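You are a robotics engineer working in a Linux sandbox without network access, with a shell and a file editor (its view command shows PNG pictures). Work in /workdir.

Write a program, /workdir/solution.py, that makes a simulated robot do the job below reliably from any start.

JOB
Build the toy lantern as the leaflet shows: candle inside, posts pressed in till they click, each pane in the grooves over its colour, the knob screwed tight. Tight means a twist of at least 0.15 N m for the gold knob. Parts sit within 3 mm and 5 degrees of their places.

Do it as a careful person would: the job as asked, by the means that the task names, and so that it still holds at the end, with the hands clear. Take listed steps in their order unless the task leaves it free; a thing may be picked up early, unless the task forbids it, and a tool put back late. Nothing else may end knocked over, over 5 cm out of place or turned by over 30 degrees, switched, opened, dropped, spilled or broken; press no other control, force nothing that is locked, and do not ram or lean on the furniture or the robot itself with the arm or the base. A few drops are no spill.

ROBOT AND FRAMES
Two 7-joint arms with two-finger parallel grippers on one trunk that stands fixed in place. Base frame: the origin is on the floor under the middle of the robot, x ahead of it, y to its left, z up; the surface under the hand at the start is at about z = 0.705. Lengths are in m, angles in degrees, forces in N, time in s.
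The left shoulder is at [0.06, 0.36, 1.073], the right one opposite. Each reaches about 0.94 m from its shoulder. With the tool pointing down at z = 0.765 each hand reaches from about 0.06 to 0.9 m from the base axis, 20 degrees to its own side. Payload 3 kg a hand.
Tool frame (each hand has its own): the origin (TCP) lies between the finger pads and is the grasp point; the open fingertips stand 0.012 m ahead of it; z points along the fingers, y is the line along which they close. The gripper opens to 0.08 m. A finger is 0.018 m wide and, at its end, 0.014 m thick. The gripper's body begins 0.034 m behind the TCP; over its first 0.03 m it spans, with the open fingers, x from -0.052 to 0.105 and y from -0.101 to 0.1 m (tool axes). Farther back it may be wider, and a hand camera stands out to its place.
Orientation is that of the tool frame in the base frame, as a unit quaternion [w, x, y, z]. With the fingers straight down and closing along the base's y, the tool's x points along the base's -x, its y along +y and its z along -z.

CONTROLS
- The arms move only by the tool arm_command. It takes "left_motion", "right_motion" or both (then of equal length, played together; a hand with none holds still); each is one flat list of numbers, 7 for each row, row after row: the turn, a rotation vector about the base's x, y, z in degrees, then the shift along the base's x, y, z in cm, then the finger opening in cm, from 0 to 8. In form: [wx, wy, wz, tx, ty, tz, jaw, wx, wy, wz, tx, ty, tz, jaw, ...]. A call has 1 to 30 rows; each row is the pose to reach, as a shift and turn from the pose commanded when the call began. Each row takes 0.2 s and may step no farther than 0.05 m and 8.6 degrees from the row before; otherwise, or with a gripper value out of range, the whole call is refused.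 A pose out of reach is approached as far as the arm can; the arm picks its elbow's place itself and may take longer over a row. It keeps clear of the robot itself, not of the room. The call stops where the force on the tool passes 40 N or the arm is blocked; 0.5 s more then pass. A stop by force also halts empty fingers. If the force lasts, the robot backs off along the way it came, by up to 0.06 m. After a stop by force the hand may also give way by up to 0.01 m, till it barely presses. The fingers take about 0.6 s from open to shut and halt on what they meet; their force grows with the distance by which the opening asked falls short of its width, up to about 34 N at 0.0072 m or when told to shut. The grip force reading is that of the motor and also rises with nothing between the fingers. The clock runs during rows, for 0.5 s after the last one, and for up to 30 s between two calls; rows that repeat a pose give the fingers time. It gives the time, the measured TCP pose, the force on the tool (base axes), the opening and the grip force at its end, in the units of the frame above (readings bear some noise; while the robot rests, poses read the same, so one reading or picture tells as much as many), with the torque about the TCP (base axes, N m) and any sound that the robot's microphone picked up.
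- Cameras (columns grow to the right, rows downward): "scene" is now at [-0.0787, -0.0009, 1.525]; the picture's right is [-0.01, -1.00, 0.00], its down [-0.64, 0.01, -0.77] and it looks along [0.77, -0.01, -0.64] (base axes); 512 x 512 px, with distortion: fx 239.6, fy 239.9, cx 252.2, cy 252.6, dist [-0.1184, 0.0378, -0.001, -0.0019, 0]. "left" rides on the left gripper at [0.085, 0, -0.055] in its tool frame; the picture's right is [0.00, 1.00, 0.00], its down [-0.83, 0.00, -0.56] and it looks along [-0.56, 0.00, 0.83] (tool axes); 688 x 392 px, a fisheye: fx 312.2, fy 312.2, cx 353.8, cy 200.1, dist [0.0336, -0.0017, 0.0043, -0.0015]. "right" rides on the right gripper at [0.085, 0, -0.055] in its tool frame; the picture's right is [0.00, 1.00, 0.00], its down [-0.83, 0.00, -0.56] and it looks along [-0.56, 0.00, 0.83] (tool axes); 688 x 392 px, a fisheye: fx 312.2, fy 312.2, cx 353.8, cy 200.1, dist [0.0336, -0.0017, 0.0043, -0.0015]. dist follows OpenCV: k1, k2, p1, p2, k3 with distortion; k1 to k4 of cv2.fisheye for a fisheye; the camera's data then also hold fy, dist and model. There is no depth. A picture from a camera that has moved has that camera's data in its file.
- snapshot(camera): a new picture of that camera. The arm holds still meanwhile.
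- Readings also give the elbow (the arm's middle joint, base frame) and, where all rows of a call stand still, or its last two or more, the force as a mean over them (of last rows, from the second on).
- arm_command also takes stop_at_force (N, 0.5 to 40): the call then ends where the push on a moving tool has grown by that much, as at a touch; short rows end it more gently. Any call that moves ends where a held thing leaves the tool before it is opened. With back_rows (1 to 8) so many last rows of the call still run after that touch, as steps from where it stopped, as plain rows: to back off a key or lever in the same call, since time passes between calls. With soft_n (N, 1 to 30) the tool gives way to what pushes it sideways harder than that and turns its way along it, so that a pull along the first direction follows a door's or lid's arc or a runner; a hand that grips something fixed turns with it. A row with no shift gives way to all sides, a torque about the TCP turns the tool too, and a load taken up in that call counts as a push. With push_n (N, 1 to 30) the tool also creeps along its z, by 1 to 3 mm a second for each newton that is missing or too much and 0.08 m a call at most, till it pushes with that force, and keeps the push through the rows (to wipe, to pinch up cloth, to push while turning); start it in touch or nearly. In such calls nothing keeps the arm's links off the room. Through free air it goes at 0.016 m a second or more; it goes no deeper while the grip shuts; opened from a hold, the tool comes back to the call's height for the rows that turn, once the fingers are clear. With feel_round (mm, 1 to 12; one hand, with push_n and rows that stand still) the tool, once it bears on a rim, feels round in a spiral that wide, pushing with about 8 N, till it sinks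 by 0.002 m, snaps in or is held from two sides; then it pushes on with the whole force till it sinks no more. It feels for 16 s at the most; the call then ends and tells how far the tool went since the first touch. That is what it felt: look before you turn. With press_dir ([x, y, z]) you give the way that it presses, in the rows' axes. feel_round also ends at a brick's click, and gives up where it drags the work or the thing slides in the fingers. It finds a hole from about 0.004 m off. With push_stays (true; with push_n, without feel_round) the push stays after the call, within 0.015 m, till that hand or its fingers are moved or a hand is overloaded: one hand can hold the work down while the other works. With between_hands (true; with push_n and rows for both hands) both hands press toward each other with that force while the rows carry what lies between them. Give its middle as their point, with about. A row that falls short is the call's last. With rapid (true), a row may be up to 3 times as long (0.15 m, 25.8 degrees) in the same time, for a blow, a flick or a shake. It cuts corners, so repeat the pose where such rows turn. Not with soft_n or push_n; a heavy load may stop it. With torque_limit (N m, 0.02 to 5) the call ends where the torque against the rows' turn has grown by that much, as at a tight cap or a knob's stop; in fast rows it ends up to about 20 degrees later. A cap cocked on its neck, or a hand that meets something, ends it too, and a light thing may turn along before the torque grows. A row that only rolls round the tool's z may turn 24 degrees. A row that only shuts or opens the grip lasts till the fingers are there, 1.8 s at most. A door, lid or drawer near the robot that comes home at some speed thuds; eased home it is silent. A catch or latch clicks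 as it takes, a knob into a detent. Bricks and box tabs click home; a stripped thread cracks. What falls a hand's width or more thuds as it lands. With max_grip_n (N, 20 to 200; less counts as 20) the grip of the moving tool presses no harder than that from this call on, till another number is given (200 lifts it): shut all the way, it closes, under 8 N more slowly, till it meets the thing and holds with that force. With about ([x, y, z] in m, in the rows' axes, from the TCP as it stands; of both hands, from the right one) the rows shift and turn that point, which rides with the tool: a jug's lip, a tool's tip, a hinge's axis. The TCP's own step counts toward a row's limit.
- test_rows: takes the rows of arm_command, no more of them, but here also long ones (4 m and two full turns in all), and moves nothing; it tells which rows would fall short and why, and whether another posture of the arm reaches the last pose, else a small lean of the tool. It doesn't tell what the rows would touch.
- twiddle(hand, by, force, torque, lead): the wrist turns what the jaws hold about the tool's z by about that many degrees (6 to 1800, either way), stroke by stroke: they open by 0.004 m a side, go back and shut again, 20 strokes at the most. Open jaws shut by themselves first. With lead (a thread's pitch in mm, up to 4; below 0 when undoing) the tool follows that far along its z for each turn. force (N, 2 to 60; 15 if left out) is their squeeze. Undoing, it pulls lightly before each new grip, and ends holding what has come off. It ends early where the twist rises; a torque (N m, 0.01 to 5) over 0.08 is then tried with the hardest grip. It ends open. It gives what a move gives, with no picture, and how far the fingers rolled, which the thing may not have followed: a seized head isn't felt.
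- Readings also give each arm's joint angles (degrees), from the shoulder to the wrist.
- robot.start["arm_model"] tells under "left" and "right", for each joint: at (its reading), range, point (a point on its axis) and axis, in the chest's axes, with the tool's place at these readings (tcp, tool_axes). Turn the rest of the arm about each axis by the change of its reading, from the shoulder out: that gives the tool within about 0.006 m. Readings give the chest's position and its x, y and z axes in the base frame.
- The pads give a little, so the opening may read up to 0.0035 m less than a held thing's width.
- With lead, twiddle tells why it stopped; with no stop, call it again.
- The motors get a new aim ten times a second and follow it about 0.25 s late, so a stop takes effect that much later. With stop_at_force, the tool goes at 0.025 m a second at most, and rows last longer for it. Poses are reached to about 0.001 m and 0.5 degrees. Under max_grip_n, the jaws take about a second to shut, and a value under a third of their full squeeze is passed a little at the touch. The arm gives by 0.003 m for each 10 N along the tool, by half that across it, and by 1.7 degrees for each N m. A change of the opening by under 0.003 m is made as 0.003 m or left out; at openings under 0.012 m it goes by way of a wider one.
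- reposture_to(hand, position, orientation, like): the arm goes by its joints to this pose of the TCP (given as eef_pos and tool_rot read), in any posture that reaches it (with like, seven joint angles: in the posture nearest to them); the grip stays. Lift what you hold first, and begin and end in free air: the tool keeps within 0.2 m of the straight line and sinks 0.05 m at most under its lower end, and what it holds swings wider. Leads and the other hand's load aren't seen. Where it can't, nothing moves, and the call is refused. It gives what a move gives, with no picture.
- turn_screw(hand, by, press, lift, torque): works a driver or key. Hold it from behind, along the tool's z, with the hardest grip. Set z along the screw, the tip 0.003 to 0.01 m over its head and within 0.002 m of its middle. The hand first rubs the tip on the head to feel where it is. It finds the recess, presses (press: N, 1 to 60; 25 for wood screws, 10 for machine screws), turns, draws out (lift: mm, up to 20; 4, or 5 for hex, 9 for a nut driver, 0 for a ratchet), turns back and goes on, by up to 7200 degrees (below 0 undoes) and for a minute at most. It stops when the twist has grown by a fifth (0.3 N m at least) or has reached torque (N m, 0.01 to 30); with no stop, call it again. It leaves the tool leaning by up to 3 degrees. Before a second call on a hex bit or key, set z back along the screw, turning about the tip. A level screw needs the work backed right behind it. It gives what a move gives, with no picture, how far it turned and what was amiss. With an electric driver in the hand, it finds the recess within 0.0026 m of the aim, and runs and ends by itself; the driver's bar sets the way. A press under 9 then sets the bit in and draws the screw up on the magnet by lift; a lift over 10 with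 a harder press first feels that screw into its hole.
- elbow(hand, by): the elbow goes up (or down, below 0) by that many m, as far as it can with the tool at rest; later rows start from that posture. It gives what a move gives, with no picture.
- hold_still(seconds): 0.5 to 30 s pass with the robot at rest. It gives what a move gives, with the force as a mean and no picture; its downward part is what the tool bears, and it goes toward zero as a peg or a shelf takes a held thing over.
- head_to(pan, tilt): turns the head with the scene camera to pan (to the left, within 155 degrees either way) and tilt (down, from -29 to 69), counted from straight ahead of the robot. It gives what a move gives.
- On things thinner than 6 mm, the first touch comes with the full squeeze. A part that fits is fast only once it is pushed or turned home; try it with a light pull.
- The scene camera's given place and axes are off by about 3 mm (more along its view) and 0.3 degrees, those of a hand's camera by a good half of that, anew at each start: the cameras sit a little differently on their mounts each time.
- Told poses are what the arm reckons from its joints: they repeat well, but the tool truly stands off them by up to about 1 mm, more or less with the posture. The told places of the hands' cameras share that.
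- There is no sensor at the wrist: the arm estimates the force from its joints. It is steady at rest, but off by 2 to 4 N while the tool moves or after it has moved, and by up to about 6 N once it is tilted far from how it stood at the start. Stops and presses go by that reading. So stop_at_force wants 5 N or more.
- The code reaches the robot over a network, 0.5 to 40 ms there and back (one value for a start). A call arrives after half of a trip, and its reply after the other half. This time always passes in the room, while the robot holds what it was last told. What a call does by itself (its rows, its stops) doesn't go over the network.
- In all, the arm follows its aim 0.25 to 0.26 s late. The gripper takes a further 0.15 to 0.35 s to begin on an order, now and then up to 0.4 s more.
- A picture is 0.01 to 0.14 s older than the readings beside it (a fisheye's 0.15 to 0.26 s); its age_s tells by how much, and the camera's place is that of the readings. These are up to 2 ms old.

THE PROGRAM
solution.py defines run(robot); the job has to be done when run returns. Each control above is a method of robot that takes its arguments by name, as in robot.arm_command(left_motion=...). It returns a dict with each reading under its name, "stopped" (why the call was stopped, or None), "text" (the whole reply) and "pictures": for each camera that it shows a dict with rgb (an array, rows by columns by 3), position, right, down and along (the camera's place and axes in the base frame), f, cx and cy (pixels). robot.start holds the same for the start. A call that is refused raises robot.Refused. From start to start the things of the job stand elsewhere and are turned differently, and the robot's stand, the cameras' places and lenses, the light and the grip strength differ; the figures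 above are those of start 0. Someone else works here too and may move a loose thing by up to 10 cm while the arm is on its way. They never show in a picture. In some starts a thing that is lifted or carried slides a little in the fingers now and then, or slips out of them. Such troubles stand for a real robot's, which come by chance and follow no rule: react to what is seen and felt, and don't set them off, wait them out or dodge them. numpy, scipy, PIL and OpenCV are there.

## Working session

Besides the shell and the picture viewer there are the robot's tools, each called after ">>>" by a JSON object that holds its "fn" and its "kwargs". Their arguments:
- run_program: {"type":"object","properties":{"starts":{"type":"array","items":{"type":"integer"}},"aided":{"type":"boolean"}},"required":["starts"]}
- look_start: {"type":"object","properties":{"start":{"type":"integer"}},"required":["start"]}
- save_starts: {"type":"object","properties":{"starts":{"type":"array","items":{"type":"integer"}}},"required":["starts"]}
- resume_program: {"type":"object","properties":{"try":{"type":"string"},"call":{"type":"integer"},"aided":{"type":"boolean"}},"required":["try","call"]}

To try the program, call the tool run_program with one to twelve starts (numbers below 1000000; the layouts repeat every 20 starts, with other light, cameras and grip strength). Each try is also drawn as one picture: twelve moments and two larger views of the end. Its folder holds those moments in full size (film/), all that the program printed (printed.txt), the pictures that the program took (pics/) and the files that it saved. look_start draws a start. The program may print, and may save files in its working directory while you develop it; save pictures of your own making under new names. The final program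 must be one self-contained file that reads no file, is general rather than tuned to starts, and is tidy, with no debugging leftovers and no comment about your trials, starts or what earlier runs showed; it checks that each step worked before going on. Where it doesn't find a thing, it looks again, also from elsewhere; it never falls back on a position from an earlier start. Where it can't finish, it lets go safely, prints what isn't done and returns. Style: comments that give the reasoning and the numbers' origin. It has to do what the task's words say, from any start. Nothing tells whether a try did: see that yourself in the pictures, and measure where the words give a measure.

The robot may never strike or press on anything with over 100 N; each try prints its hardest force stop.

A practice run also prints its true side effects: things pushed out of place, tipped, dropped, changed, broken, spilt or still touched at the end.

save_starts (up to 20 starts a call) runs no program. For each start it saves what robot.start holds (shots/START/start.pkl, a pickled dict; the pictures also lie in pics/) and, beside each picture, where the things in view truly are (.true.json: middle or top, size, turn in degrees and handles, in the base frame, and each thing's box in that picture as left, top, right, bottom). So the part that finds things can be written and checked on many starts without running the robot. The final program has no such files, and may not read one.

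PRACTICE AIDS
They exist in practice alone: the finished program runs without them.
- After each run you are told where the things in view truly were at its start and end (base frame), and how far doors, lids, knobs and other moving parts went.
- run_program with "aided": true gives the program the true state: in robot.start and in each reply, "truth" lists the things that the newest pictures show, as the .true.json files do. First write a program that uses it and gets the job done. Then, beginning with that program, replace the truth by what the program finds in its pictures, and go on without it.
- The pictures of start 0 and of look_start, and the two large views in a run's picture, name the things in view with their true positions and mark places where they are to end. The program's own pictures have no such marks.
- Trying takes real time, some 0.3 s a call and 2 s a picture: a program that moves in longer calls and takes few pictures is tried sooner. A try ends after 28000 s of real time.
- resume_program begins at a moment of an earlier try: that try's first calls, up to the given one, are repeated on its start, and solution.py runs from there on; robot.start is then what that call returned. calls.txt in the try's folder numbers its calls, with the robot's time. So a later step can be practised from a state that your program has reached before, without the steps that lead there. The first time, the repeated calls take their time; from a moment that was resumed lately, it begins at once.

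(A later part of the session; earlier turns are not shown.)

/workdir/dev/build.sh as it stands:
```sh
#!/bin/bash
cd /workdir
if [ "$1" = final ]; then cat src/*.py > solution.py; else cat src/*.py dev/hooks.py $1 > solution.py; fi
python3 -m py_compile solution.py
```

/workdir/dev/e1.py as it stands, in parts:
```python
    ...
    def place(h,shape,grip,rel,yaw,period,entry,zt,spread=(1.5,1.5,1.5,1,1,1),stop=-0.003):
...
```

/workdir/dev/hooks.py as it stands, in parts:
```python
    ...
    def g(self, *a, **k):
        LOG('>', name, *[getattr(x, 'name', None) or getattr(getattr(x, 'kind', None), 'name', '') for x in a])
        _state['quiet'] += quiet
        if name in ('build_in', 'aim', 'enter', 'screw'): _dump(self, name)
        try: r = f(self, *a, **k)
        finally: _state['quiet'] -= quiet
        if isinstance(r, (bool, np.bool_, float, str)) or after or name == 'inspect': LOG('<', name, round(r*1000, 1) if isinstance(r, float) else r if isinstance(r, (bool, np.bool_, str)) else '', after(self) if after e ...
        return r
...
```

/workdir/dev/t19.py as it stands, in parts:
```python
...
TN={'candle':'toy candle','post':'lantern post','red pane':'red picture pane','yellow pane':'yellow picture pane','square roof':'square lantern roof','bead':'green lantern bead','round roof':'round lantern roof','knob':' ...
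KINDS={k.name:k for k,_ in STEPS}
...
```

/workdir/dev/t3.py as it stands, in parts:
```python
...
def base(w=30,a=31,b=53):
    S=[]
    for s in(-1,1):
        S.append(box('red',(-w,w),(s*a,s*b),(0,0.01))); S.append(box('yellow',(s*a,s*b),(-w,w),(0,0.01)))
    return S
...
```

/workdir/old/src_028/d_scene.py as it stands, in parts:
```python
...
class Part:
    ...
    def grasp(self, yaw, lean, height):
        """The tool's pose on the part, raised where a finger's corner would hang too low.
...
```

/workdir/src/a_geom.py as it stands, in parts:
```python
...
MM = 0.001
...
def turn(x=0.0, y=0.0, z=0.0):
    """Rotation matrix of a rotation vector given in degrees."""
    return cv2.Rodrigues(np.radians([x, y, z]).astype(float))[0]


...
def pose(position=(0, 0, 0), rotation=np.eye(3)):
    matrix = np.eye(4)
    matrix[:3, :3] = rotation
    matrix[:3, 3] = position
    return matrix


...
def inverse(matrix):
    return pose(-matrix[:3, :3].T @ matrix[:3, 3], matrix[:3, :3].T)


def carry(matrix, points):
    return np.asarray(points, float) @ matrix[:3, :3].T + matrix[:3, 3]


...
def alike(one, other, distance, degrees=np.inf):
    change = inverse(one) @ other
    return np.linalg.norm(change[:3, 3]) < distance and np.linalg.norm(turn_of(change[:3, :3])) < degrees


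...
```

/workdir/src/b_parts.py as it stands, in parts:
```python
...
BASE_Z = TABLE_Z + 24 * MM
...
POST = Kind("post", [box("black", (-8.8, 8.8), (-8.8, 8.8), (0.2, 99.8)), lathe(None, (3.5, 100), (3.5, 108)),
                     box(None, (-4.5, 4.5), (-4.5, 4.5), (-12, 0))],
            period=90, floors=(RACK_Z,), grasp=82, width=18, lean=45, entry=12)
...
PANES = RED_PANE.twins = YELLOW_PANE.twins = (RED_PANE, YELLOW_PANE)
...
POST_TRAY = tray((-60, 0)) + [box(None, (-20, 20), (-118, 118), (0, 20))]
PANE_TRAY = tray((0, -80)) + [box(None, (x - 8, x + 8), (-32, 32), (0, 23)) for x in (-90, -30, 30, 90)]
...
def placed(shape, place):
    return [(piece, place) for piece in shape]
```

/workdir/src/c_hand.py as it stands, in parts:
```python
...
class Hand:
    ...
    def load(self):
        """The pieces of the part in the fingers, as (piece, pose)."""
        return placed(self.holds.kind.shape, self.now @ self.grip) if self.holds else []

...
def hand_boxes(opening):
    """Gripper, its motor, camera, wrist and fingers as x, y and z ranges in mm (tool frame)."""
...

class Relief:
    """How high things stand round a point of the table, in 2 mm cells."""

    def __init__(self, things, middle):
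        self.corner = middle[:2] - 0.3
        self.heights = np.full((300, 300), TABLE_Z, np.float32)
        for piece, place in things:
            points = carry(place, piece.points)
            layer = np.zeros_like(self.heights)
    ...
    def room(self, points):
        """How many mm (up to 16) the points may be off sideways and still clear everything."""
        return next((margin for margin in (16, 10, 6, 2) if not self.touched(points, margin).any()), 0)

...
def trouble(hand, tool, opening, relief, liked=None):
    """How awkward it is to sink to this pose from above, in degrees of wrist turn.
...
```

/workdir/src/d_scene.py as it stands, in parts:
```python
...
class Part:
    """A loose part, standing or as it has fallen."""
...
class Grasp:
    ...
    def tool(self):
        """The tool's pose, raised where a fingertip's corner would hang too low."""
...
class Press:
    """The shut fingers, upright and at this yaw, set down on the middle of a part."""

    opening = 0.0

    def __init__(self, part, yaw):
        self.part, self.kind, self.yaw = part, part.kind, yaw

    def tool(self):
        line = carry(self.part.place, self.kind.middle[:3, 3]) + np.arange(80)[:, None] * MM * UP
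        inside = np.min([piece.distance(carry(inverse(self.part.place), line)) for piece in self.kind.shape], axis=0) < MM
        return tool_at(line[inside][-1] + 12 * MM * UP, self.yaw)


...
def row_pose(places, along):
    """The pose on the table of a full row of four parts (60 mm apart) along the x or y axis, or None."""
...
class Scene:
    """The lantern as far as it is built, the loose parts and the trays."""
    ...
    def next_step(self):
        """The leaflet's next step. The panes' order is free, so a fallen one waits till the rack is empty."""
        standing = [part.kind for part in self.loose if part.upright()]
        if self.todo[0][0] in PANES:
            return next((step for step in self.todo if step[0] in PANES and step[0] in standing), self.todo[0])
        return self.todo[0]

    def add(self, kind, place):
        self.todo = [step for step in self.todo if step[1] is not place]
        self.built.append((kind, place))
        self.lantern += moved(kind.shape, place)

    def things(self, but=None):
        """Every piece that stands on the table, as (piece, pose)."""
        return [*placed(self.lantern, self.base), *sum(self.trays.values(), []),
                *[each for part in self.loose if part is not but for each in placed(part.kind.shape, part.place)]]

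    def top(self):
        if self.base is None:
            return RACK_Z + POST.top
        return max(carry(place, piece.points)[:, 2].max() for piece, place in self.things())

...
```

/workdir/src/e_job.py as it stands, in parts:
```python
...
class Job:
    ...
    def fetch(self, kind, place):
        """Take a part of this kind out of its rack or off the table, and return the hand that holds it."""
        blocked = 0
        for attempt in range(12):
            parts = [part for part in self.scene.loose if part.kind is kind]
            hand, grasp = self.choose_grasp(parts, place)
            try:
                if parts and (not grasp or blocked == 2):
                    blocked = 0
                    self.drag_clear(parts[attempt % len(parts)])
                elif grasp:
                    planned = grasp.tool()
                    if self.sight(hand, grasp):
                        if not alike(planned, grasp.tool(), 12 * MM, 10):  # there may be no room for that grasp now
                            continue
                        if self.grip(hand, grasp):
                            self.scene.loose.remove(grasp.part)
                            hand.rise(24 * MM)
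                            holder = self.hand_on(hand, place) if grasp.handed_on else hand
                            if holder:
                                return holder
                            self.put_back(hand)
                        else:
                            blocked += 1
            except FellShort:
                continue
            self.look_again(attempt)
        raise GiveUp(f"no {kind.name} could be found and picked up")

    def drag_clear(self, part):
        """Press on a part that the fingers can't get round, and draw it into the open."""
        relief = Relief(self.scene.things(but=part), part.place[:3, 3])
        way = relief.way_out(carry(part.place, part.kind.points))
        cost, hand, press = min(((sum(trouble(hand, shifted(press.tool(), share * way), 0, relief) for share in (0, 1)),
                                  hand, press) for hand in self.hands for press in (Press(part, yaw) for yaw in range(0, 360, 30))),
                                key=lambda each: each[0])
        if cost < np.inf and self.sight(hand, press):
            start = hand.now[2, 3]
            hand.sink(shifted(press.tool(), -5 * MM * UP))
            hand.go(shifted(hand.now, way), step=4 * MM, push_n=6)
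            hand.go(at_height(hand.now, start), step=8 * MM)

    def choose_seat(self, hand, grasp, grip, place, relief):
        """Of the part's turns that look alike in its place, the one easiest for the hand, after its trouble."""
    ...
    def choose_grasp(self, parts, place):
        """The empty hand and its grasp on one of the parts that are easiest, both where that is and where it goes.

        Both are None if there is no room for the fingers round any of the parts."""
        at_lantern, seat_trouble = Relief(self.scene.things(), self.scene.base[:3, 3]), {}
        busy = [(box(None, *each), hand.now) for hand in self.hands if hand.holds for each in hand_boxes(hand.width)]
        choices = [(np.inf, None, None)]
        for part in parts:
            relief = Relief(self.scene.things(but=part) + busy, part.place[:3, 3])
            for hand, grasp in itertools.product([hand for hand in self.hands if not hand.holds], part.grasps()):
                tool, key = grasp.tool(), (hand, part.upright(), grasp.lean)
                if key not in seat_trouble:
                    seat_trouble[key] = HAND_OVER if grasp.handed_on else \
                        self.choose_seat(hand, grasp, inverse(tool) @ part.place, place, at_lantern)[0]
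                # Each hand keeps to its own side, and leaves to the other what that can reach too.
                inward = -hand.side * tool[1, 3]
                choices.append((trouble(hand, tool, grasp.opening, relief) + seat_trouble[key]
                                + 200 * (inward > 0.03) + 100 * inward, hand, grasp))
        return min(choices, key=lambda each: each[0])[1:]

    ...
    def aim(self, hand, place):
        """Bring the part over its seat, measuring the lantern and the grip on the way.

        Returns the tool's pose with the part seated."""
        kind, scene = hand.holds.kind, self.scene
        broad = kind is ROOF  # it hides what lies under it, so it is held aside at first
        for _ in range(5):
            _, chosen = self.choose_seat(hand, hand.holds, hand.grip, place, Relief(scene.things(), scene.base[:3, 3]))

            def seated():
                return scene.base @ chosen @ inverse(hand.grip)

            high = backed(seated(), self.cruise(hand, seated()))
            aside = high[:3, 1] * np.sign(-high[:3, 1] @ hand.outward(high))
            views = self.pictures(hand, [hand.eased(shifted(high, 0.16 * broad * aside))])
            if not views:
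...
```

```bash
cd /workdir; sed -n '/build_in knob/,$p' runs/030_start337/log.txt | grep -v "w 80.0" | cut -c1-170 | head -150
```

```text
> build_in knob 
> fetch knob 
> sight left knob
    c74 t565 r [459.4 -420.9 1020.5 -0.1 14.8 -0.0] F 2.0 1.4 1.1 Tz -0.11 w 41.2   
    c75 t568 l [429.4 309.6 970.5 0.3 -0.2 -54.9] F 2.0 0.4 -0.4 Tz 0.08 w 44.9   
   refine knob [22] [431.2 306.7 705.0 0.0 0.0 0.0] d [1.3 -2.1 -5.3 0.0 0.0 0.0] 0.92
   fit sight [22] [431.2 306.7 705.0 0.0 0.0 0.0] d [-0.0 -0.0 0.0 0.0 0.0 0.0] 0.92
    c77 t570 l [431.1 307.4 971.1 -0.1 0.2 -90.5] F 3.1 -0.2 0.2 Tz 0.13 w 44.9   
    c78 t574 l [431.3 306.7 892.4 -0.1 0.2 -90.3] F 1.4 -0.5 -0.9 Tz 0.14 w 44.9   
    c79 t578 l [431.2 307.0 813.9 -0.2 0.3 -89.8] F -0.6 -0.4 -2.1 Tz 0.06 w 44.9   
    c80 t581 l [431.1 306.9 755.3 0.3 -0.3 -89.8] F -0.3 -0.2 -2.2 Tz 0.22 w 44.9   
   refine knob [22, 23] [430.7 307.3 710.3 0.0 0.0 0.0] d [-0.6 0.5 5.3 0.0 0.0 0.0] 0.72
   fit sight [23] [430.7 307.1 710.4 0.0 0.0 0.0] d [0.1 -0.1 0.0 0.0 0.0 0.0] 0.70
< sight True 
> grip left knob
    c82 t582 l [430.2 307.0 750.3 -0.2 -0.2 -90.3] F 0.7 0.2 -2.5 Tz 0.12 w 44.9   
    c83 t584 l [430.8 307.9 724.0 -0.2 -0.2 -89.8] F 2.8 -0.1 -2.4 Tz 0.2 w 44.9   
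    c84 t590 l [430.9 308.0 723.8 -0.1 0.4 -90.4] F 0.9 1.2 -1.2 Tz -0.19 w 31.7   
    c85 t591 l [430.8 308.1 723.7 -0.2 -0.1 -89.9] F 1.3 0.7 -0.9 Tz 0.08 w 45.8   
    c86 t592 l [430.8 308.1 755.4 -0.2 -0.1 -89.9] F 1.5 -0.2 -2.7 Tz 0.06 w 45.8   
< grip False 
> survey 
    c87 t597 l [460.6 419.8 1019.8 -0.1 15.3 0.1] F 2.2 -0.5 -0.9 Tz 0.13 w 45.8   
    c96 t610 l [459.3 119.8 1020.1 -0.1 15.2 -0.0] F 2.2 -0.1 -1.0 Tz 0.06 w 79.7   
    c98 t612 l [660.6 120.4 1020.2 0.0 14.7 0.0] F 1.8 -0.9 -1.5 Tz 0.11 w 79.7   
    c100 t615 l [659.9 420.2 1020.3 -0.1 15.1 -0.1] F 0.7 1.1 1.2 Tz 0.14 w 79.7   
    c102 t617 l [459.8 420.0 1020.1 -0.1 15.1 -0.1] F 2.7 -1.0 0.0 Tz 0.07 w 79.7   
> find_lantern 
< find_lantern True [608.1 -68.7 729.4 0.0 0.0 -56.7]
> find_parts 
< find_parts True knob[432.6 309.0 710.3 0.0 0.0 0.0] trays 2
> sight left knob
    c104 t631 l [639.6 167.7 974.8 25.6 37.1 -35.0] F 0.4 -0.1 0.0 Tz 0.07 w 45.8   
   refine knob [32] [429.3 310.8 705.0 0.0 0.0 0.0] d [-3.3 1.8 -5.3 0.0 0.0 0.0] 1.00
   fit sight [32] [429.3 310.8 705.0 0.0 0.0 0.0] d [-0.0 0.0 0.0 0.0 0.0 0.0] 1.00
    c106 t633 l [433.8 310.7 974.9 -0.1 45.1 0.1] F 2.2 0.3 0.7 Tz 0.01 w 45.8   
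    c107 t638 l [433.2 310.8 895.0 -0.1 45.1 0.1] F 1.0 0.7 1.1 Tz 0.1 w 45.8   
    c108 t642 l [433.9 311.2 815.3 -0.1 45.1 0.1] F 3.0 1.4 0.3 Tz 0.27 w 45.8   
    c109 t645 l [433.0 310.7 755.2 0.2 44.8 -0.1] F 2.1 1.1 -0.2 Tz 0.18 w 45.8   
   refine knob [32, 33] [433.4 309.2 710.4 0.0 0.0 0.0] d [4.1 -1.6 5.4 0.0 0.0 0.0] 0.76
   fit sight [33] [433.5 309.2 710.5 0.0 0.0 0.0] d [0.0 -0.0 0.1 0.0 0.0 0.0] 0.75
    c111 t646 l [436.9 309.2 760.1 0.2 44.8 -0.1] F 3.6 0.7 -0.5 Tz 0.1 w 45.8   
    c112 t648 l [437.2 309.3 760.8 0.2 45.3 -0.1] F 3.2 1.1 0.3 Tz 0.19 w 45.8   
   refine knob [33, 34] [433.5 309.2 710.3 0.0 0.0 0.0] d [0.0 -0.1 -0.1 0.0 0.0 0.0] 0.75
   fit sight [34] [433.3 309.0 710.4 0.0 0.0 0.0] d [-0.1 -0.2 0.1 0.0 0.0 0.0] 0.75
< sight True 
> grip left knob
    c114 t648 l [438.1 309.8 755.1 -0.3 45.0 -0.2] F 1.8 0.3 -0.2 Tz 0.13 w 45.8   
    c115 t650 l [437.2 309.0 727.2 -0.3 45.0 -0.2] F 0.4 2.5 -0.1 Tz 0.28 w 45.8   
    c116 t652 l [437.2 309.4 727.2 -0.1 45.0 0.1] F 0.4 1.1 0.4 Tz 0.16 w 27.0   
< grip True 
    c117 t654 l [437.7 309.2 751.7 -0.1 45.0 0.1] F 0.9 1.2 -2.0 Tz 0.17 w 27.0   T[-1, 1, 7] tilt 0
> aim left 
    c118 t658 l [641.1 -30.9 979.1 -33.6 29.8 48.1] F 3.9 0.7 0.0 Tz -0.02 w 27.0   T[-2, 0, 6] tilt 0
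   fit see_grip [35] [640.5 -30.8 979.5 0.0 0.0 48.3] d [-0.3 0.4 0.4 0.0 0.0 0.0] 0.64
   fit see_grip [35] [640.4 -30.8 979.6 0.0 0.0 48.3] d [-0.4 0.4 0.5 0.0 -0.0 -0.0] 0.64
   fit see_lantern [35] [608.0 -69.0 728.4 -0.0 -0.0 -56.7] d [0.3 -0.3 -0.6 -0.0 -0.0 0.0] 0.91
    c120 t660 l [611.3 -66.6 972.8 -33.7 30.1 48.6] F 3.5 -1.0 -0.1 Tz -0.07 w 27.0   T[-2, 0, 6] tilt 0
   fit see_grip [36] [611.3 -66.7 972.4 0.1 -0.0 48.3] d [-0.0 0.1 -0.3 0.0 -0.1 -0.0] 0.74
   fit see_grip [36] [611.4 -66.7 972.3 0.0 -0.0 48.3] d [-0.0 0.1 -0.4 0.0 -0.0 -0.0] 0.71
   fit see_lantern [36] [608.2 -69.1 728.6 -0.0 -0.0 -56.8] d [0.2 0.2 -0.4 -0.0 -0.0 -0.2] 0.92
> enter left 
    c122 t662 l [611.5 -66.0 945.0 -33.7 30.1 48.6] F 3.7 0.2 -2.8 Tz 0.01 w 27.0   T[-1, 0, 6] tilt 0
    c123 t664 l [611.1 -66.4 941.5 -33.7 30.0 48.2] F 4.2 0.5 -1.1 Tz -0.1 w 27.0 row 4 (left hand): TOUCH  T[-2, 0, 6] tilt 0
    c124 t681 l [610.7 -65.6 938.6 -34.3 29.8 48.5] F 0.8 -2.2 10.2 Tz -0.08 w 27.0  ['the left tool went since the first touch: [-0.0001, 0.0008, -0.0006]'] T[0, 0, 6] t
< enter True 
> press_home left 
    c125 t682 l [611.2 -65.4 938.7 -33.2 30.7 47.0] F -1.0 -0.6 7.4 Tz 0.08 w 27.0   T[-1, 0, 6] tilt 0
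    c126 t683 l [610.2 -65.6 939.0 -11.2 43.0 13.9] F 2.6 -4.8 8.6 Tz 0.17 w 27.0  ['left hand out of reach, approached as far as the arm can: row 5 (row 5: the arm is st
< press_home True 
> let_go left
    c127 t685 l [610.0 -66.3 938.8 -11.3 43.0 13.9] F 2.6 0.4 0.3 Tz 0.19 w 32.0   
    c128 t686 l [610.0 -66.3 938.8 -11.3 43.0 13.9] F 2.5 0.4 0.3 Tz 0.19 w 46.0   
    c129 t688 l [610.5 -63.2 950.5 -11.2 43.1 14.7] F 2.8 0.0 0.1 Tz 0.07 w 46.0  ['left hand out of reach, approached as far as the arm can: row 3 (row 3: the arm is str
> see_home left knob  
> inspect left knob 
   fit see_lantern [37] [606.6 -68.8 730.7 -0.1 0.0 -56.9] d [-1.1 -1.2 1.7 -0.1 -0.1 -0.1] 0.74
   fit inspect [37] [605.8 -68.3 921.2 -0.1 -0.0 -56.9] d [-0.6 -0.8 4.5 0.1 -0.0 -0.0] 0.73
   fit inspect [37] [605.7 -68.3 922.0 -0.1 -0.1 -56.9] d [-0.7 -0.8 -1.7 0.1 -0.1 0.0] 0.85
< inspect 5.3 
> take_again knob 
    c131 t692 l [606.1 -67.5 976.7 0.2 0.3 -27.0] F 1.1 -1.2 0.3 Tz 0.08 w 46.0   
   fit see_lantern [38] [606.1 -69.0 729.3 -0.0 0.1 -56.8] d [-0.2 -0.6 0.3 -0.1 0.0 0.1] 0.77
> grip left knob
    c133 t693 l [606.8 -68.7 972.2 -0.4 -0.1 -27.1] F 2.0 -0.7 -0.4 Tz 0.2 w 46.0   
    c134 t695 l [606.6 -69.2 934.6 0.2 0.3 -27.0] F 1.6 -1.8 -1.3 Tz 0.14 w 46.0   
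    c135 t697 l [606.7 -69.1 934.7 0.2 0.3 -26.6] F 1.6 -1.3 -1.4 Tz 0.14 w 27.3   
< grip True 
> screw left
    c136 t699 l [606.3 -69.6 934.3 0.1 -0.5 173.1] F -2.0 0.6 6.1 Tz 0.09 w 27.2   T[2, -1, 0] tilt 0
    c137 t700 l [606.7 -69.5 934.3 -0.2 -0.3 140.0] F -0.9 0.2 4.0 Tz 0.06 w 27.2   T[1, 0, 0] tilt 1
> regrip left 
    c138 t702 l [606.5 -69.5 934.2 -0.2 -0.3 140.1] F 2.3 -1.2 -2.6 Tz 0.09 w 45.2   
    c139 t702 l [606.8 -68.8 936.0 0.1 -0.0 139.7] F 1.0 -0.7 -2.9 Tz 0.2 w 45.2   
    c140 t704 l [607.3 -68.1 936.7 -0.3 0.0 -59.5] F 1.2 -1.3 -1.0 Tz 0.09 w 45.2   
    c141 t706 l [607.0 -68.7 936.5 0.0 0.2 70.3] F -0.2 -0.7 -1.7 Tz 0.16 w 45.2   
    c142 t707 l [607.0 -68.7 933.8 0.0 0.0 70.0] F 1.6 -0.2 -2.1 Tz 0.15 w 45.2   
    c143 t709 l [607.0 -68.8 933.8 0.0 0.0 70.0] F 1.5 -0.2 -2.1 Tz 0.14 w 27.2   T[0, 0, 1] tilt 0
    c144 t711 l [607.1 -69.3 933.1 -0.2 -0.1 -90.2] F 1.1 0.7 4.7 Tz 0.14 w 27.2   T[0, 0, 0] tilt 0
    c145 t713 l [606.8 -69.4 932.4 0.1 -0.1 139.6] F -0.2 1.5 7.5 Tz 0.14 w 27.2   T[0, 0, 0] tilt 0
> regrip left 
    c146 t715 l [606.8 -69.3 932.4 0.1 -0.1 139.6] F 1.6 1.0 0.6 Tz 0.13 w 45.2   
    c147 t716 l [607.2 -68.3 935.3 0.1 0.3 140.1] F 1.6 0.6 -1.2 Tz 0.09 w 45.2   
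    c148 t718 l [607.0 -68.4 934.5 -0.4 -0.3 -59.6] F 2.9 2.1 -0.7 Tz 0.08 w 45.2   
    c149 t719 l [607.2 -68.4 934.9 0.0 0.0 70.2] F 2.0 -0.4 -1.5 Tz -0.01 w 45.2   
    c150 t720 l [606.0 -69.5 933.1 0.0 0.0 69.6] F -0.1 -0.8 -1.5 Tz 0.11 w 45.2   
    c151 t721 l [606.4 -69.5 933.1 0.2 -0.0 69.6] F -0.2 -0.9 -2.1 Tz 0.13 w 27.0   T[-1, 0, 1] tilt 0
    c152 t724 l [606.7 -68.9 932.4 -0.2 -0.1 -90.5] F 1.8 3.0 3.9 Tz 0.12 w 27.0   T[0, 0, 0] tilt 0
    c153 t726 l [606.8 -69.5 931.7 -0.1 0.0 139.8] F 1.8 -0.7 5.8 Tz 0.18 w 27.0   T[0, -1, 1] tilt 0
> regrip left 
    c154 t727 l [606.7 -69.6 931.7 -0.1 0.0 139.6] F 1.6 -1.4 -1.4 Tz 0.16 w 45.0   
    c155 t728 l [605.9 -68.9 933.8 0.4 -0.0 140.0] F 1.9 -0.7 -2.7 Tz 0.1 w 45.0   
    c156 t730 l [606.3 -68.4 933.4 -0.6 0.1 -59.8] F 3.3 -1.1 -0.1 Tz 0.18 w 45.0   
    c157 t732 l [606.1 -68.7 933.9 -0.1 -0.4 70.0] F 2.8 -0.4 -4.4 Tz 0.11 w 45.0   
    c158 t733 l [606.3 -69.0 931.6 0.5 0.1 69.8] F 2.5 -1.8 -3.5 Tz 0.16 w 45.0   
    c159 t734 l [606.3 -68.9 931.7 0.5 0.1 69.8] F 2.4 -1.6 -3.4 Tz 0.16 w 27.4   T[0, 0, 1] tilt 0
    c160 t737 l [606.3 -70.1 930.9 -0.4 -0.2 -90.2] F 2.0 -1.1 4.7 Tz 0.03 w 27.3   T[1, 1, 0] tilt 0
    c161 t739 l [606.2 -69.5 930.2 -0.0 0.3 139.8] F -1.5 2.7 6.9 Tz 0.21 w 27.3   T[1, 0, 0] tilt 0
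> regrip left 
    c162 t741 l [606.1 -69.4 930.2 -0.1 0.4 139.8] F 1.7 0.5 -0.8 Tz 0.21 w 45.2   
    c163 t741 l [607.0 -69.0 933.0 -0.2 -0.2 139.8] F 0.2 1.3 -0.9 Tz 0.09 w 45.2   
    c164 t743 l [607.7 -68.8 933.0 0.0 0.3 -59.6] F 1.0 -1.0 -1.8 Tz 0.16 w 45.2   
    c165 t745 l [607.7 -68.8 933.7 -0.1 0.1 70.5] F 2.3 2.2 -1.6 Tz 0.15 w 45.2   
    c166 t746 l [606.1 -69.3 930.4 0.0 0.0 70.0] F 2.1 1.0 -1.7 Tz 0.12 w 45.2   
    c167 t748 l [606.1 -69.3 930.4 0.0 0.0 70.0] F 2.1 0.8 -1.6 Tz 0.15 w 27.0   T[0, 0, 0] tilt 0
    c168 t750 l [606.1 -70.0 929.9 -0.3 0.0 -90.2] F 1.0 2.4 7.7 Tz 0.18 w 27.0   T[1, 1, 0] tilt 0
    c169 t752 l [606.2 -69.5 929.1 0.1 -0.0 139.8] F 0.2 2.1 6.0 Tz 0.13 w 27.0   T[0, -1, 0] tilt 0
> regrip left 
    c170 t754 l [606.2 -69.6 929.1 0.2 -0.1 139.8] F 1.7 2.2 -0.1 Tz 0.13 w 45.1   
    c171 t754 l [606.5 -68.2 932.3 0.1 -0.0 139.8] F 2.0 1.4 -1.6 Tz 0.14 w 45.1   
    c172 t756 l [606.7 -69.0 932.7 -0.1 0.1 -59.9] F 3.6 -0.3 -1.4 Tz 0.24 w 45.1   
    c173 t758 l [607.2 -68.7 932.7 -0.1 0.1 70.4] F 0.8 0.5 1.2 Tz 0.01 w 45.1   
    c174 t759 l [606.4 -69.1 929.7 -0.1 0.1 69.6] F 1.7 1.0 -0.9 Tz 0.08 w 45.1   
    c175 t761 l [606.5 -69.0 929.8 -0.1 0.1 69.6] F 1.9 0.8 -0.7 Tz 0.05 w 27.4   T[0, 0, 1] tilt 0
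    c176 t763 l [606.4 -70.2 929.0 -0.4 -0.1 -90.5] F -1.0 0.3 4.4 Tz 0.07 w 27.4   T[1, 1, 0] tilt 0
    c177 t765 l [606.0 -69.5 928.5 -0.2 -0.2 139.9] F -0.7 1.1 5.0 Tz 0.04 w 27.4   T[1, 0, 1] tilt 0
> regrip left 
    c178 t767 l [606.0 -69.3 928.5 -0.2 -0.2 139.9] F 0.3 -0.3 -2.3 Tz 0.07 w 45.4   
    c179 t768 l [607.1 -69.1 931.1 0.5 0.3 139.9] F 2.5 -0.2 -1.2 Tz 0.05 w 45.4   
    c180 t770 l [607.1 -68.5 931.4 -0.4 -0.0 -59.6] F 2.8 -0.1 -2.3 Tz -0.04 w 45.4   
    c181 t771 l [607.6 -68.9 931.2 0.1 -0.2 70.6] F 1.1 -0.7 -2.4 Tz 0.12 w 45.4   
    c182 t772 l [605.6 -68.7 928.7 0.2 -0.0 69.4] F 2.4 -0.4 0.8 Tz 0.08 w 45.4   
    c183 t774 l [605.8 -68.7 928.7 0.2 -0.0 69.4] F 2.4 0.0 0.7 Tz 0.1 w 27.2   T[0, 0, 1] tilt 0
    c184 t776 l [606.0 -69.7 928.1 -0.6 -0.4 -90.7] F -0.9 1.0 8.2 Tz 0.17 w 27.2   T[1, 0, 0] tilt 0
    c185 t778 l [605.8 -69.5 927.3 -0.2 0.1 140.2] F -0.9 3.6 6.0 Tz -0.01 w 27.2   T[1, -1, 0] tilt 0
> regrip left 
    c186 t780 l [605.7 -69.7 927.3 -0.1 0.0 140.3] F 1.7 1.9 -1.9 Tz -0.06 w 45.2   
    c187 t781 l [607.1 -68.6 929.7 -0.1 0.0 140.3] F 2.1 0.1 -2.7 Tz -0.1 w 45.2   
    c188 t783 l [607.5 -69.0 930.6 -0.0 -0.3 -59.2] F 0.9 0.0 -0.3 Tz -0.04 w 45.2   
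    c189 t784 l [608.0 -68.4 929.8 0.4 0.0 70.3] F 0.7 1.6 -2.2 Tz 0.1 w 45.2   
```

```bash
cd /workdir && grep -n "hand_points\|hand_boxes\|trouble(" src/*.py dev/t19.py dev/e10.py | cut -c1-200
```

```text
src/c_hand.py:183:def hand_boxes(opening):
src/c_hand.py:196:def hand_points(opening):
src/c_hand.py:199:                                         axis=-1).reshape(-1, 3) for each in hand_boxes(opening)])
src/c_hand.py:245:def trouble(hand, tool, opening, relief, liked=None):
src/c_hand.py:252:    crowding = {16: 0, 10: 60, 6: 160, 2: 400, 0: np.inf}[relief.room(carry(tool, hand_points(opening)))]
src/e_job.py:27:        depth = 18 * MM - (hand_points(0.08) @ tool[2, :3]).min()
src/e_job.py:177:        cost, hand, press = min(((sum(trouble(hand, shifted(press.tool(), share * way), 0, relief) for share in (0, 1)),
src/e_job.py:192:        return min(((trouble(hand, tool, grasp.opening, relief, liked), each) for tool, each in zip(tools, seats)),
src/e_job.py:200:        busy = [(box(None, *each), hand.now) for hand in self.hands if hand.holds for each in hand_boxes(hand.width)]
src/e_job.py:211:                choices.append((trouble(hand, tool, grasp.opening, relief) + seat_trouble[key]
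src/e_job.py:409:                          key=lambda each: trouble(each[0], each[1].tool(), each[1].opening, relief))
dev/t19.py:45:                  g and f'{h.name} lean {g.lean} edges {g.by_edges} tooltilt {180-tilt_of(g.tool()):.0f} room {Relief(sc.things(but=p),c).room(carry(g.tool(),hand_points(g.opening)))}')
```

```bash
cd /workdir && python3 - <<'EOF'
p='src/c_hand.py'; s=open(p).read()
old=s[s.index('def hand_boxes(opening):'):s.index('class Relief:')]
new='''def hand_boxes(shut, opened):
    """Gripper, its motor, camera, wrist, and the fingers on their way between two openings, as x, y and z
    ranges in mm (tool frame)."""
    boxes = [((-32, 32), (-102, 102), (-70, -34)), ((-54, -20), (-19, 19), (-85, -44)),
             ((30, 113), (-16, 16), (-85, -48)), ((-50, 50), (-50, 50), (-130, -110)),
             ((-88, 88), (-88, 88), (-190, -180))]
    inner, outer = shut / MM / 2, opened / MM / 2
    for side in (-1, 1):
        boxes += [((-10, 10), (side * inner, side * (outer + 14)), (-10, 12)),
                  ((-12, 12), (side * inner, side * (outer + 27)), (-34, -10))]
    return boxes


@functools.cache
def hand_points(shut, opened):
    """Points 7 mm apart throughout those boxes."""
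    return MM * np.concatenate([np.stack(np.meshgrid(*[np.linspace(a, b, int(abs(b - a) / 7) + 2) for a, b in each]),
                                         axis=-1).reshape(-1, 3) for each in hand_boxes(shut, opened)])


'''
s=s.replace(old,new)
s=s.replace('def trouble(hand, tool, opening, relief, liked=None):','def trouble(hand, tool, grasp, relief, liked=None):')
s=s.replace('relief.room(carry(tool, hand_points(opening)))]','relief.room(carry(tool, hand_points(grasp.width, grasp.opening)))]')
open(p,'w').write(s)
p='src/d_scene.py'; s=open(p).read()
s=s.replace("    opening = 0.0\n","    width = opening = 0.0\n")
s=s.replace('''    def top(self):
        if self.base''','''    def relief(self, part=None, more=()):
        """The heights round a loose part, without that part, or else round the lantern."""
        return Relief([*self.things(but=part), *more], (part.place if part else self.base)[:3, 3])

    def top(self):
        if self.base''')
open(p,'w').write(s)
p='src/e_job.py'; s=open(p).read()
s=s.replace("hand_points(0.08) @","hand_points(0.08, 0.08) @")
s=s.replace("share * way), 0, relief)","share * way), press, relief)")
s=s.replace("trouble(hand, tool, grasp.opening, relief, liked)","trouble(hand, tool, grasp, relief, liked)")
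s=s.replace("hand_boxes(hand.width)","hand_boxes(hand.width, hand.width)")
s=s.replace("trouble(hand, tool, grasp.opening, relief) +","trouble(hand, tool, grasp, relief) +")
s=s.replace("each[1].tool(), each[1].opening, relief)","each[1].tool(), each[1], relief)")
s=s.replace("relief = Relief(self.scene.things(but=part), part.place[:3, 3])","relief = self.scene.relief(part)")
s=s.replace("Relief(self.scene.things(), self.scene.base[:3, 3]), {}","self.scene.relief(), {}")
s=s.replace("Relief(self.scene.things(but=part) + busy, part.place[:3, 3])","self.scene.relief(part, busy)")
s=s.replace("Relief(scene.things(), scene.base[:3, 3])","scene.relief()")
s=s.replace('''                        if not alike(planned, grasp.tool(), 12 * MM, 10):  # there may be no room for that grasp now
                            continue
''','''                        if not alike(planned, grasp.tool(), 12 * MM, 10) or \\
                                trouble(hand, grasp.tool(), grasp, self.scene.relief(grasp.part)) == np.inf:
                            continue  # it stands otherwise than it seemed to from afar
''')
open(p,'w').write(s)
p='dev/t19.py'; s=open(p).read()
s=s.replace("hand_points(g.opening)","hand_points(g.width,g.opening)")
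open(p,'w').write(s)
open('dev/t26.py','w').write('''# planning over all 20 layouts from truth: grasp chosen for each step
exec(open('/workdir/dev/t19.py').read().split("if __name__")[0])
for n in map(int,sys.argv[1:]):
    T={}
    for f in glob.glob(f'/workdir/shots/{n}/**/*.true.json',recursive=True):
        J=json.load(open(f)); J=J if isinstance(J,list) else J.get('things',J.get('truth'))
        for o in J:
            if 'centre' in o: T[(o['name'],tuple(o['centre']))]=o
    sc=Scene(); job=Job(FakeRobot); job.scene=sc
    inv={v:KINDS[k] for k,v in TN.items()}
    for o in T.values():
        if o['name']=='lantern base': sc.base=pose([*o['centre'][:2],BASE_Z],turn(z=o['yaw']))
        if o['name'] in inv:
            k=inv[o['name']]; z=min(k.floors,key=lambda z:abs(z+(k.points[:,2].max()+k.points[:,2].min())/2-o['centre'][2]))
            sc.loose.append(Part(k,pose([*o['centre'][:2],z],turn(z=o['yaw']))))
    for al,ks,sh in ((0,PANES,PANE_TRAY),(1,(POST,),POST_TRAY)):
        sc.trays[al]=placed(sh,row_pose([p.place for p in sc.loose if p.kind in ks],al))
    out=[]
    while sc.todo:
        k,pl=sc.next_step(); h,g=job.choose_grasp([p for p in sc.loose if p.kind is k],pl)
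        if not g: out.append(k.name+':NONE'); sc.loose.remove([p for p in sc.loose if p.kind is k][0])
        else:
            r=sc.relief(g.part).room(carry(g.tool(),hand_points(g.width,g.opening))); cost,seat_=job.choose_seat(h,g,inverse(g.tool())@g.part.place,pl,sc.relief())
            if r<10 or g.lean or cost>400: out.append(f'{k.name}:{h.name[0]} room {r} lean {g.lean} z {g.on_part[2,3]*1000:.0f} seat {cost:.0f}')
            sc.loose.remove(g.part)
        sc.add(k,pl)
    print(n,' | '.join(out),flush=True)
''')
EOF
ls shots/0 shots/0/pics; (python3 dev/t26.py 0 1 2 3 4 5 6 7 8 9 > /tmp/o1 2>&1 & python3 dev/t26.py 10 11 12 13 14 15 16 17 18 19 > /tmp/o2 2>&1; wait); cat /tmp/o1 /tmp/o2
```

```text
shots/0:
pics
start.pkl

shots/0/pics:
000_left.json
000_left.png
000_left.true.json
000_right.json
000_right.png
000_right.true.json
000_scene.json
000_scene.png
000_scene.true.json
0 
1 post:r room 16 lean -15 z 82 seat 203 | post:l room 16 lean -30 z 82 seat 347
2 
3 square roof:r room 16 lean 15 z 70 seat 181 | bead:l room 16 lean -15 z 16 seat 321 | knob:l room 6 lean 15 z 14 seat 321
4 
5 
6 
7 bead:l room 6 lean 0 z 16 seat 163
8 
9 bead:l room 2 lean 15 z 16 seat 324
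10 knob:l room 6 lean 0 z 14 seat 163
11 bead:l room 2 lean 0 z 16 seat 161
12 post:l room 16 lean 15 z 82 seat 333 | bead:r room 16 lean -30 z 16 seat 508 | knob:l room 2 lean 0 z 14 seat 167
13 post:l room 16 lean -15 z 82 seat 161 | post:l room 16 lean -15 z 82 seat 161
14 bead:l room 2 lean 0 z 16 seat 162
15 bead:l room 16 lean 15 z 16 seat 326
16 square roof:r room 16 lean 15 z 70 seat 176 | bead:l room 6 lean 45 z 16 seat 716
17 bead:NONE | knob:l room 2 lean 45 z 14 seat 964
18 bead:r room 16 lean -15 z 16 seat 326
19 post:l room 16 lean -15 z 82 seat 193 | post:r room 16 lean -30 z 82 seat 417 | post:l room 16 lean -15 z 82 seat 193 | bead:l room 16 lean -15 z 16 seat 323 | knob:r room 2 lean 0 z 14 seat 162
```

```bash
cd /workdir && for d in runs/02[0-4]_* runs/028_* runs/029_*; do python3 - $d <<'EOF'
import sys,re
d=sys.argv[1]
try: L=open(d+'/log.txt').read().split('\n')
except: sys.exit()
# a slip: width collapses right after a line with a held part (T[..])
prev=None; step=''
for i,l in enumerate(L):
    if l.startswith('> build_in'): step=l[11:]; n=0
    if l.startswith('< grip True') or l.startswith('< pick'): n=0
    m=re.match(r'\s+c(\d+) t(\d+) (\w) \[(\S+) (\S+) (\S+) .* w (\S+)',l)
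    if m:
        w=float(m[7])
        if prev and prev[3]==m[3] and float(prev[7])>2.5 and float(prev[7])<40 and w<1.5:
            print(d[5:],step,'c'+m[1],'from',prev[4],prev[5],prev[6],'to',m[4],m[5],m[6],[x for x in L[:i] if x.startswith('>')][-1],re.findall(r"\[.*heard.*\]",l[60:]))
        prev=m
EOF
done; sed -n '/build_in round roof/,/> survey/p' runs/029_start338/log.txt | cut -c1-170 | tail -8
```

```text
020_start47 yellow pane  c168 from 522.0 -311.0 797.4 to 523.5 -311.4 821.2 > pick right yellow pane  []
022_start116 candle  c40 from 437.8 349.9 887.6 to 459.8 419.9 1020.3 > survey  []
028_start312 post  c104 from 699.8 200.5 830.9 to 699.7 201.2 930.8 > aim left  []
029_start338 round roof  c286 from 655.4 -418.6 766.1 to 655.4 -418.4 769.2 > aim right  []
    c283 t481 r [655.0 -418.6 742.2 -0.2 0.2 30.0] F 0.9 -0.5 0.4 Tz 0.0 w 41.1   
    c284 t482 r [654.9 -418.6 742.2 -0.3 -0.3 30.1] F 1.1 0.2 1.0 Tz 0.01 w 21.6   
< grip True 
    c285 t483 r [655.4 -418.6 766.1 -0.3 -0.3 30.1] F -2.3 -1.8 -1.0 Tz -0.02 w 12.0   T[1, 0, 42] tilt 0
> aim right 
    c286 t484 r [655.4 -418.4 769.2 -0.3 -0.3 30.1] F -1.5 -2.0 -1.3 Tz -0.02 w 0.0 row 1 (right hand): the held thing left the tool  
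    c287 t485 r [655.3 -418.5 768.9 -0.3 -0.3 30.1] F -1.5 -2.1 -1.5 Tz -0.01 w 40.8   
> survey 
```

```bash
cd /workdir
dev/build.sh dev/e10.py; cat dev/story.py
```

```text
# story.py RUN..: the steps in which something was dropped
import sys,re
for run in sys.argv[1:]:
    print('==',run)
    for s in open(f'/workdir/runs/{run}/log.txt').read().split('> build_in ')[1:]:
        if 'DROP' not in s and '> survey' not in s: continue
        name=s.split('\n')[0].strip(); out=[]
        for l in s.split('\n'):
            if l.startswith('DROP'): out.append('DROP'+l.split('row')[1])
            elif l.startswith('< find_parts'):
                f=[m for m in re.findall(r'([a-z ]+\[[^]]*\](?:FALLEN)?)',l[12:]) if m.strip().startswith(name) and ('FALLEN' in m or name not in ('post','red pane','yellow pane'))]
                out.append('found'+(''.join(m[m.index('['):] for m in f) or ' -'))
            elif l.startswith('<') and (' False' in l or 'inspect' in l or 'holds_fast' in l): out.append(l[2:].strip())
            elif re.match(r'> (hand_on|put_back|take_again|sight|shove)',l): out.append(' '.join(l[2:].split()[:2]))
            elif 'out of reach' in l: out.append('REACH')
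            elif 'passed its limit' in l: out.append('FORCE')
            elif 'first touch' in l: out.append('FEEL')
        print(' ',name+':',' | '.join(out)[:900])
```

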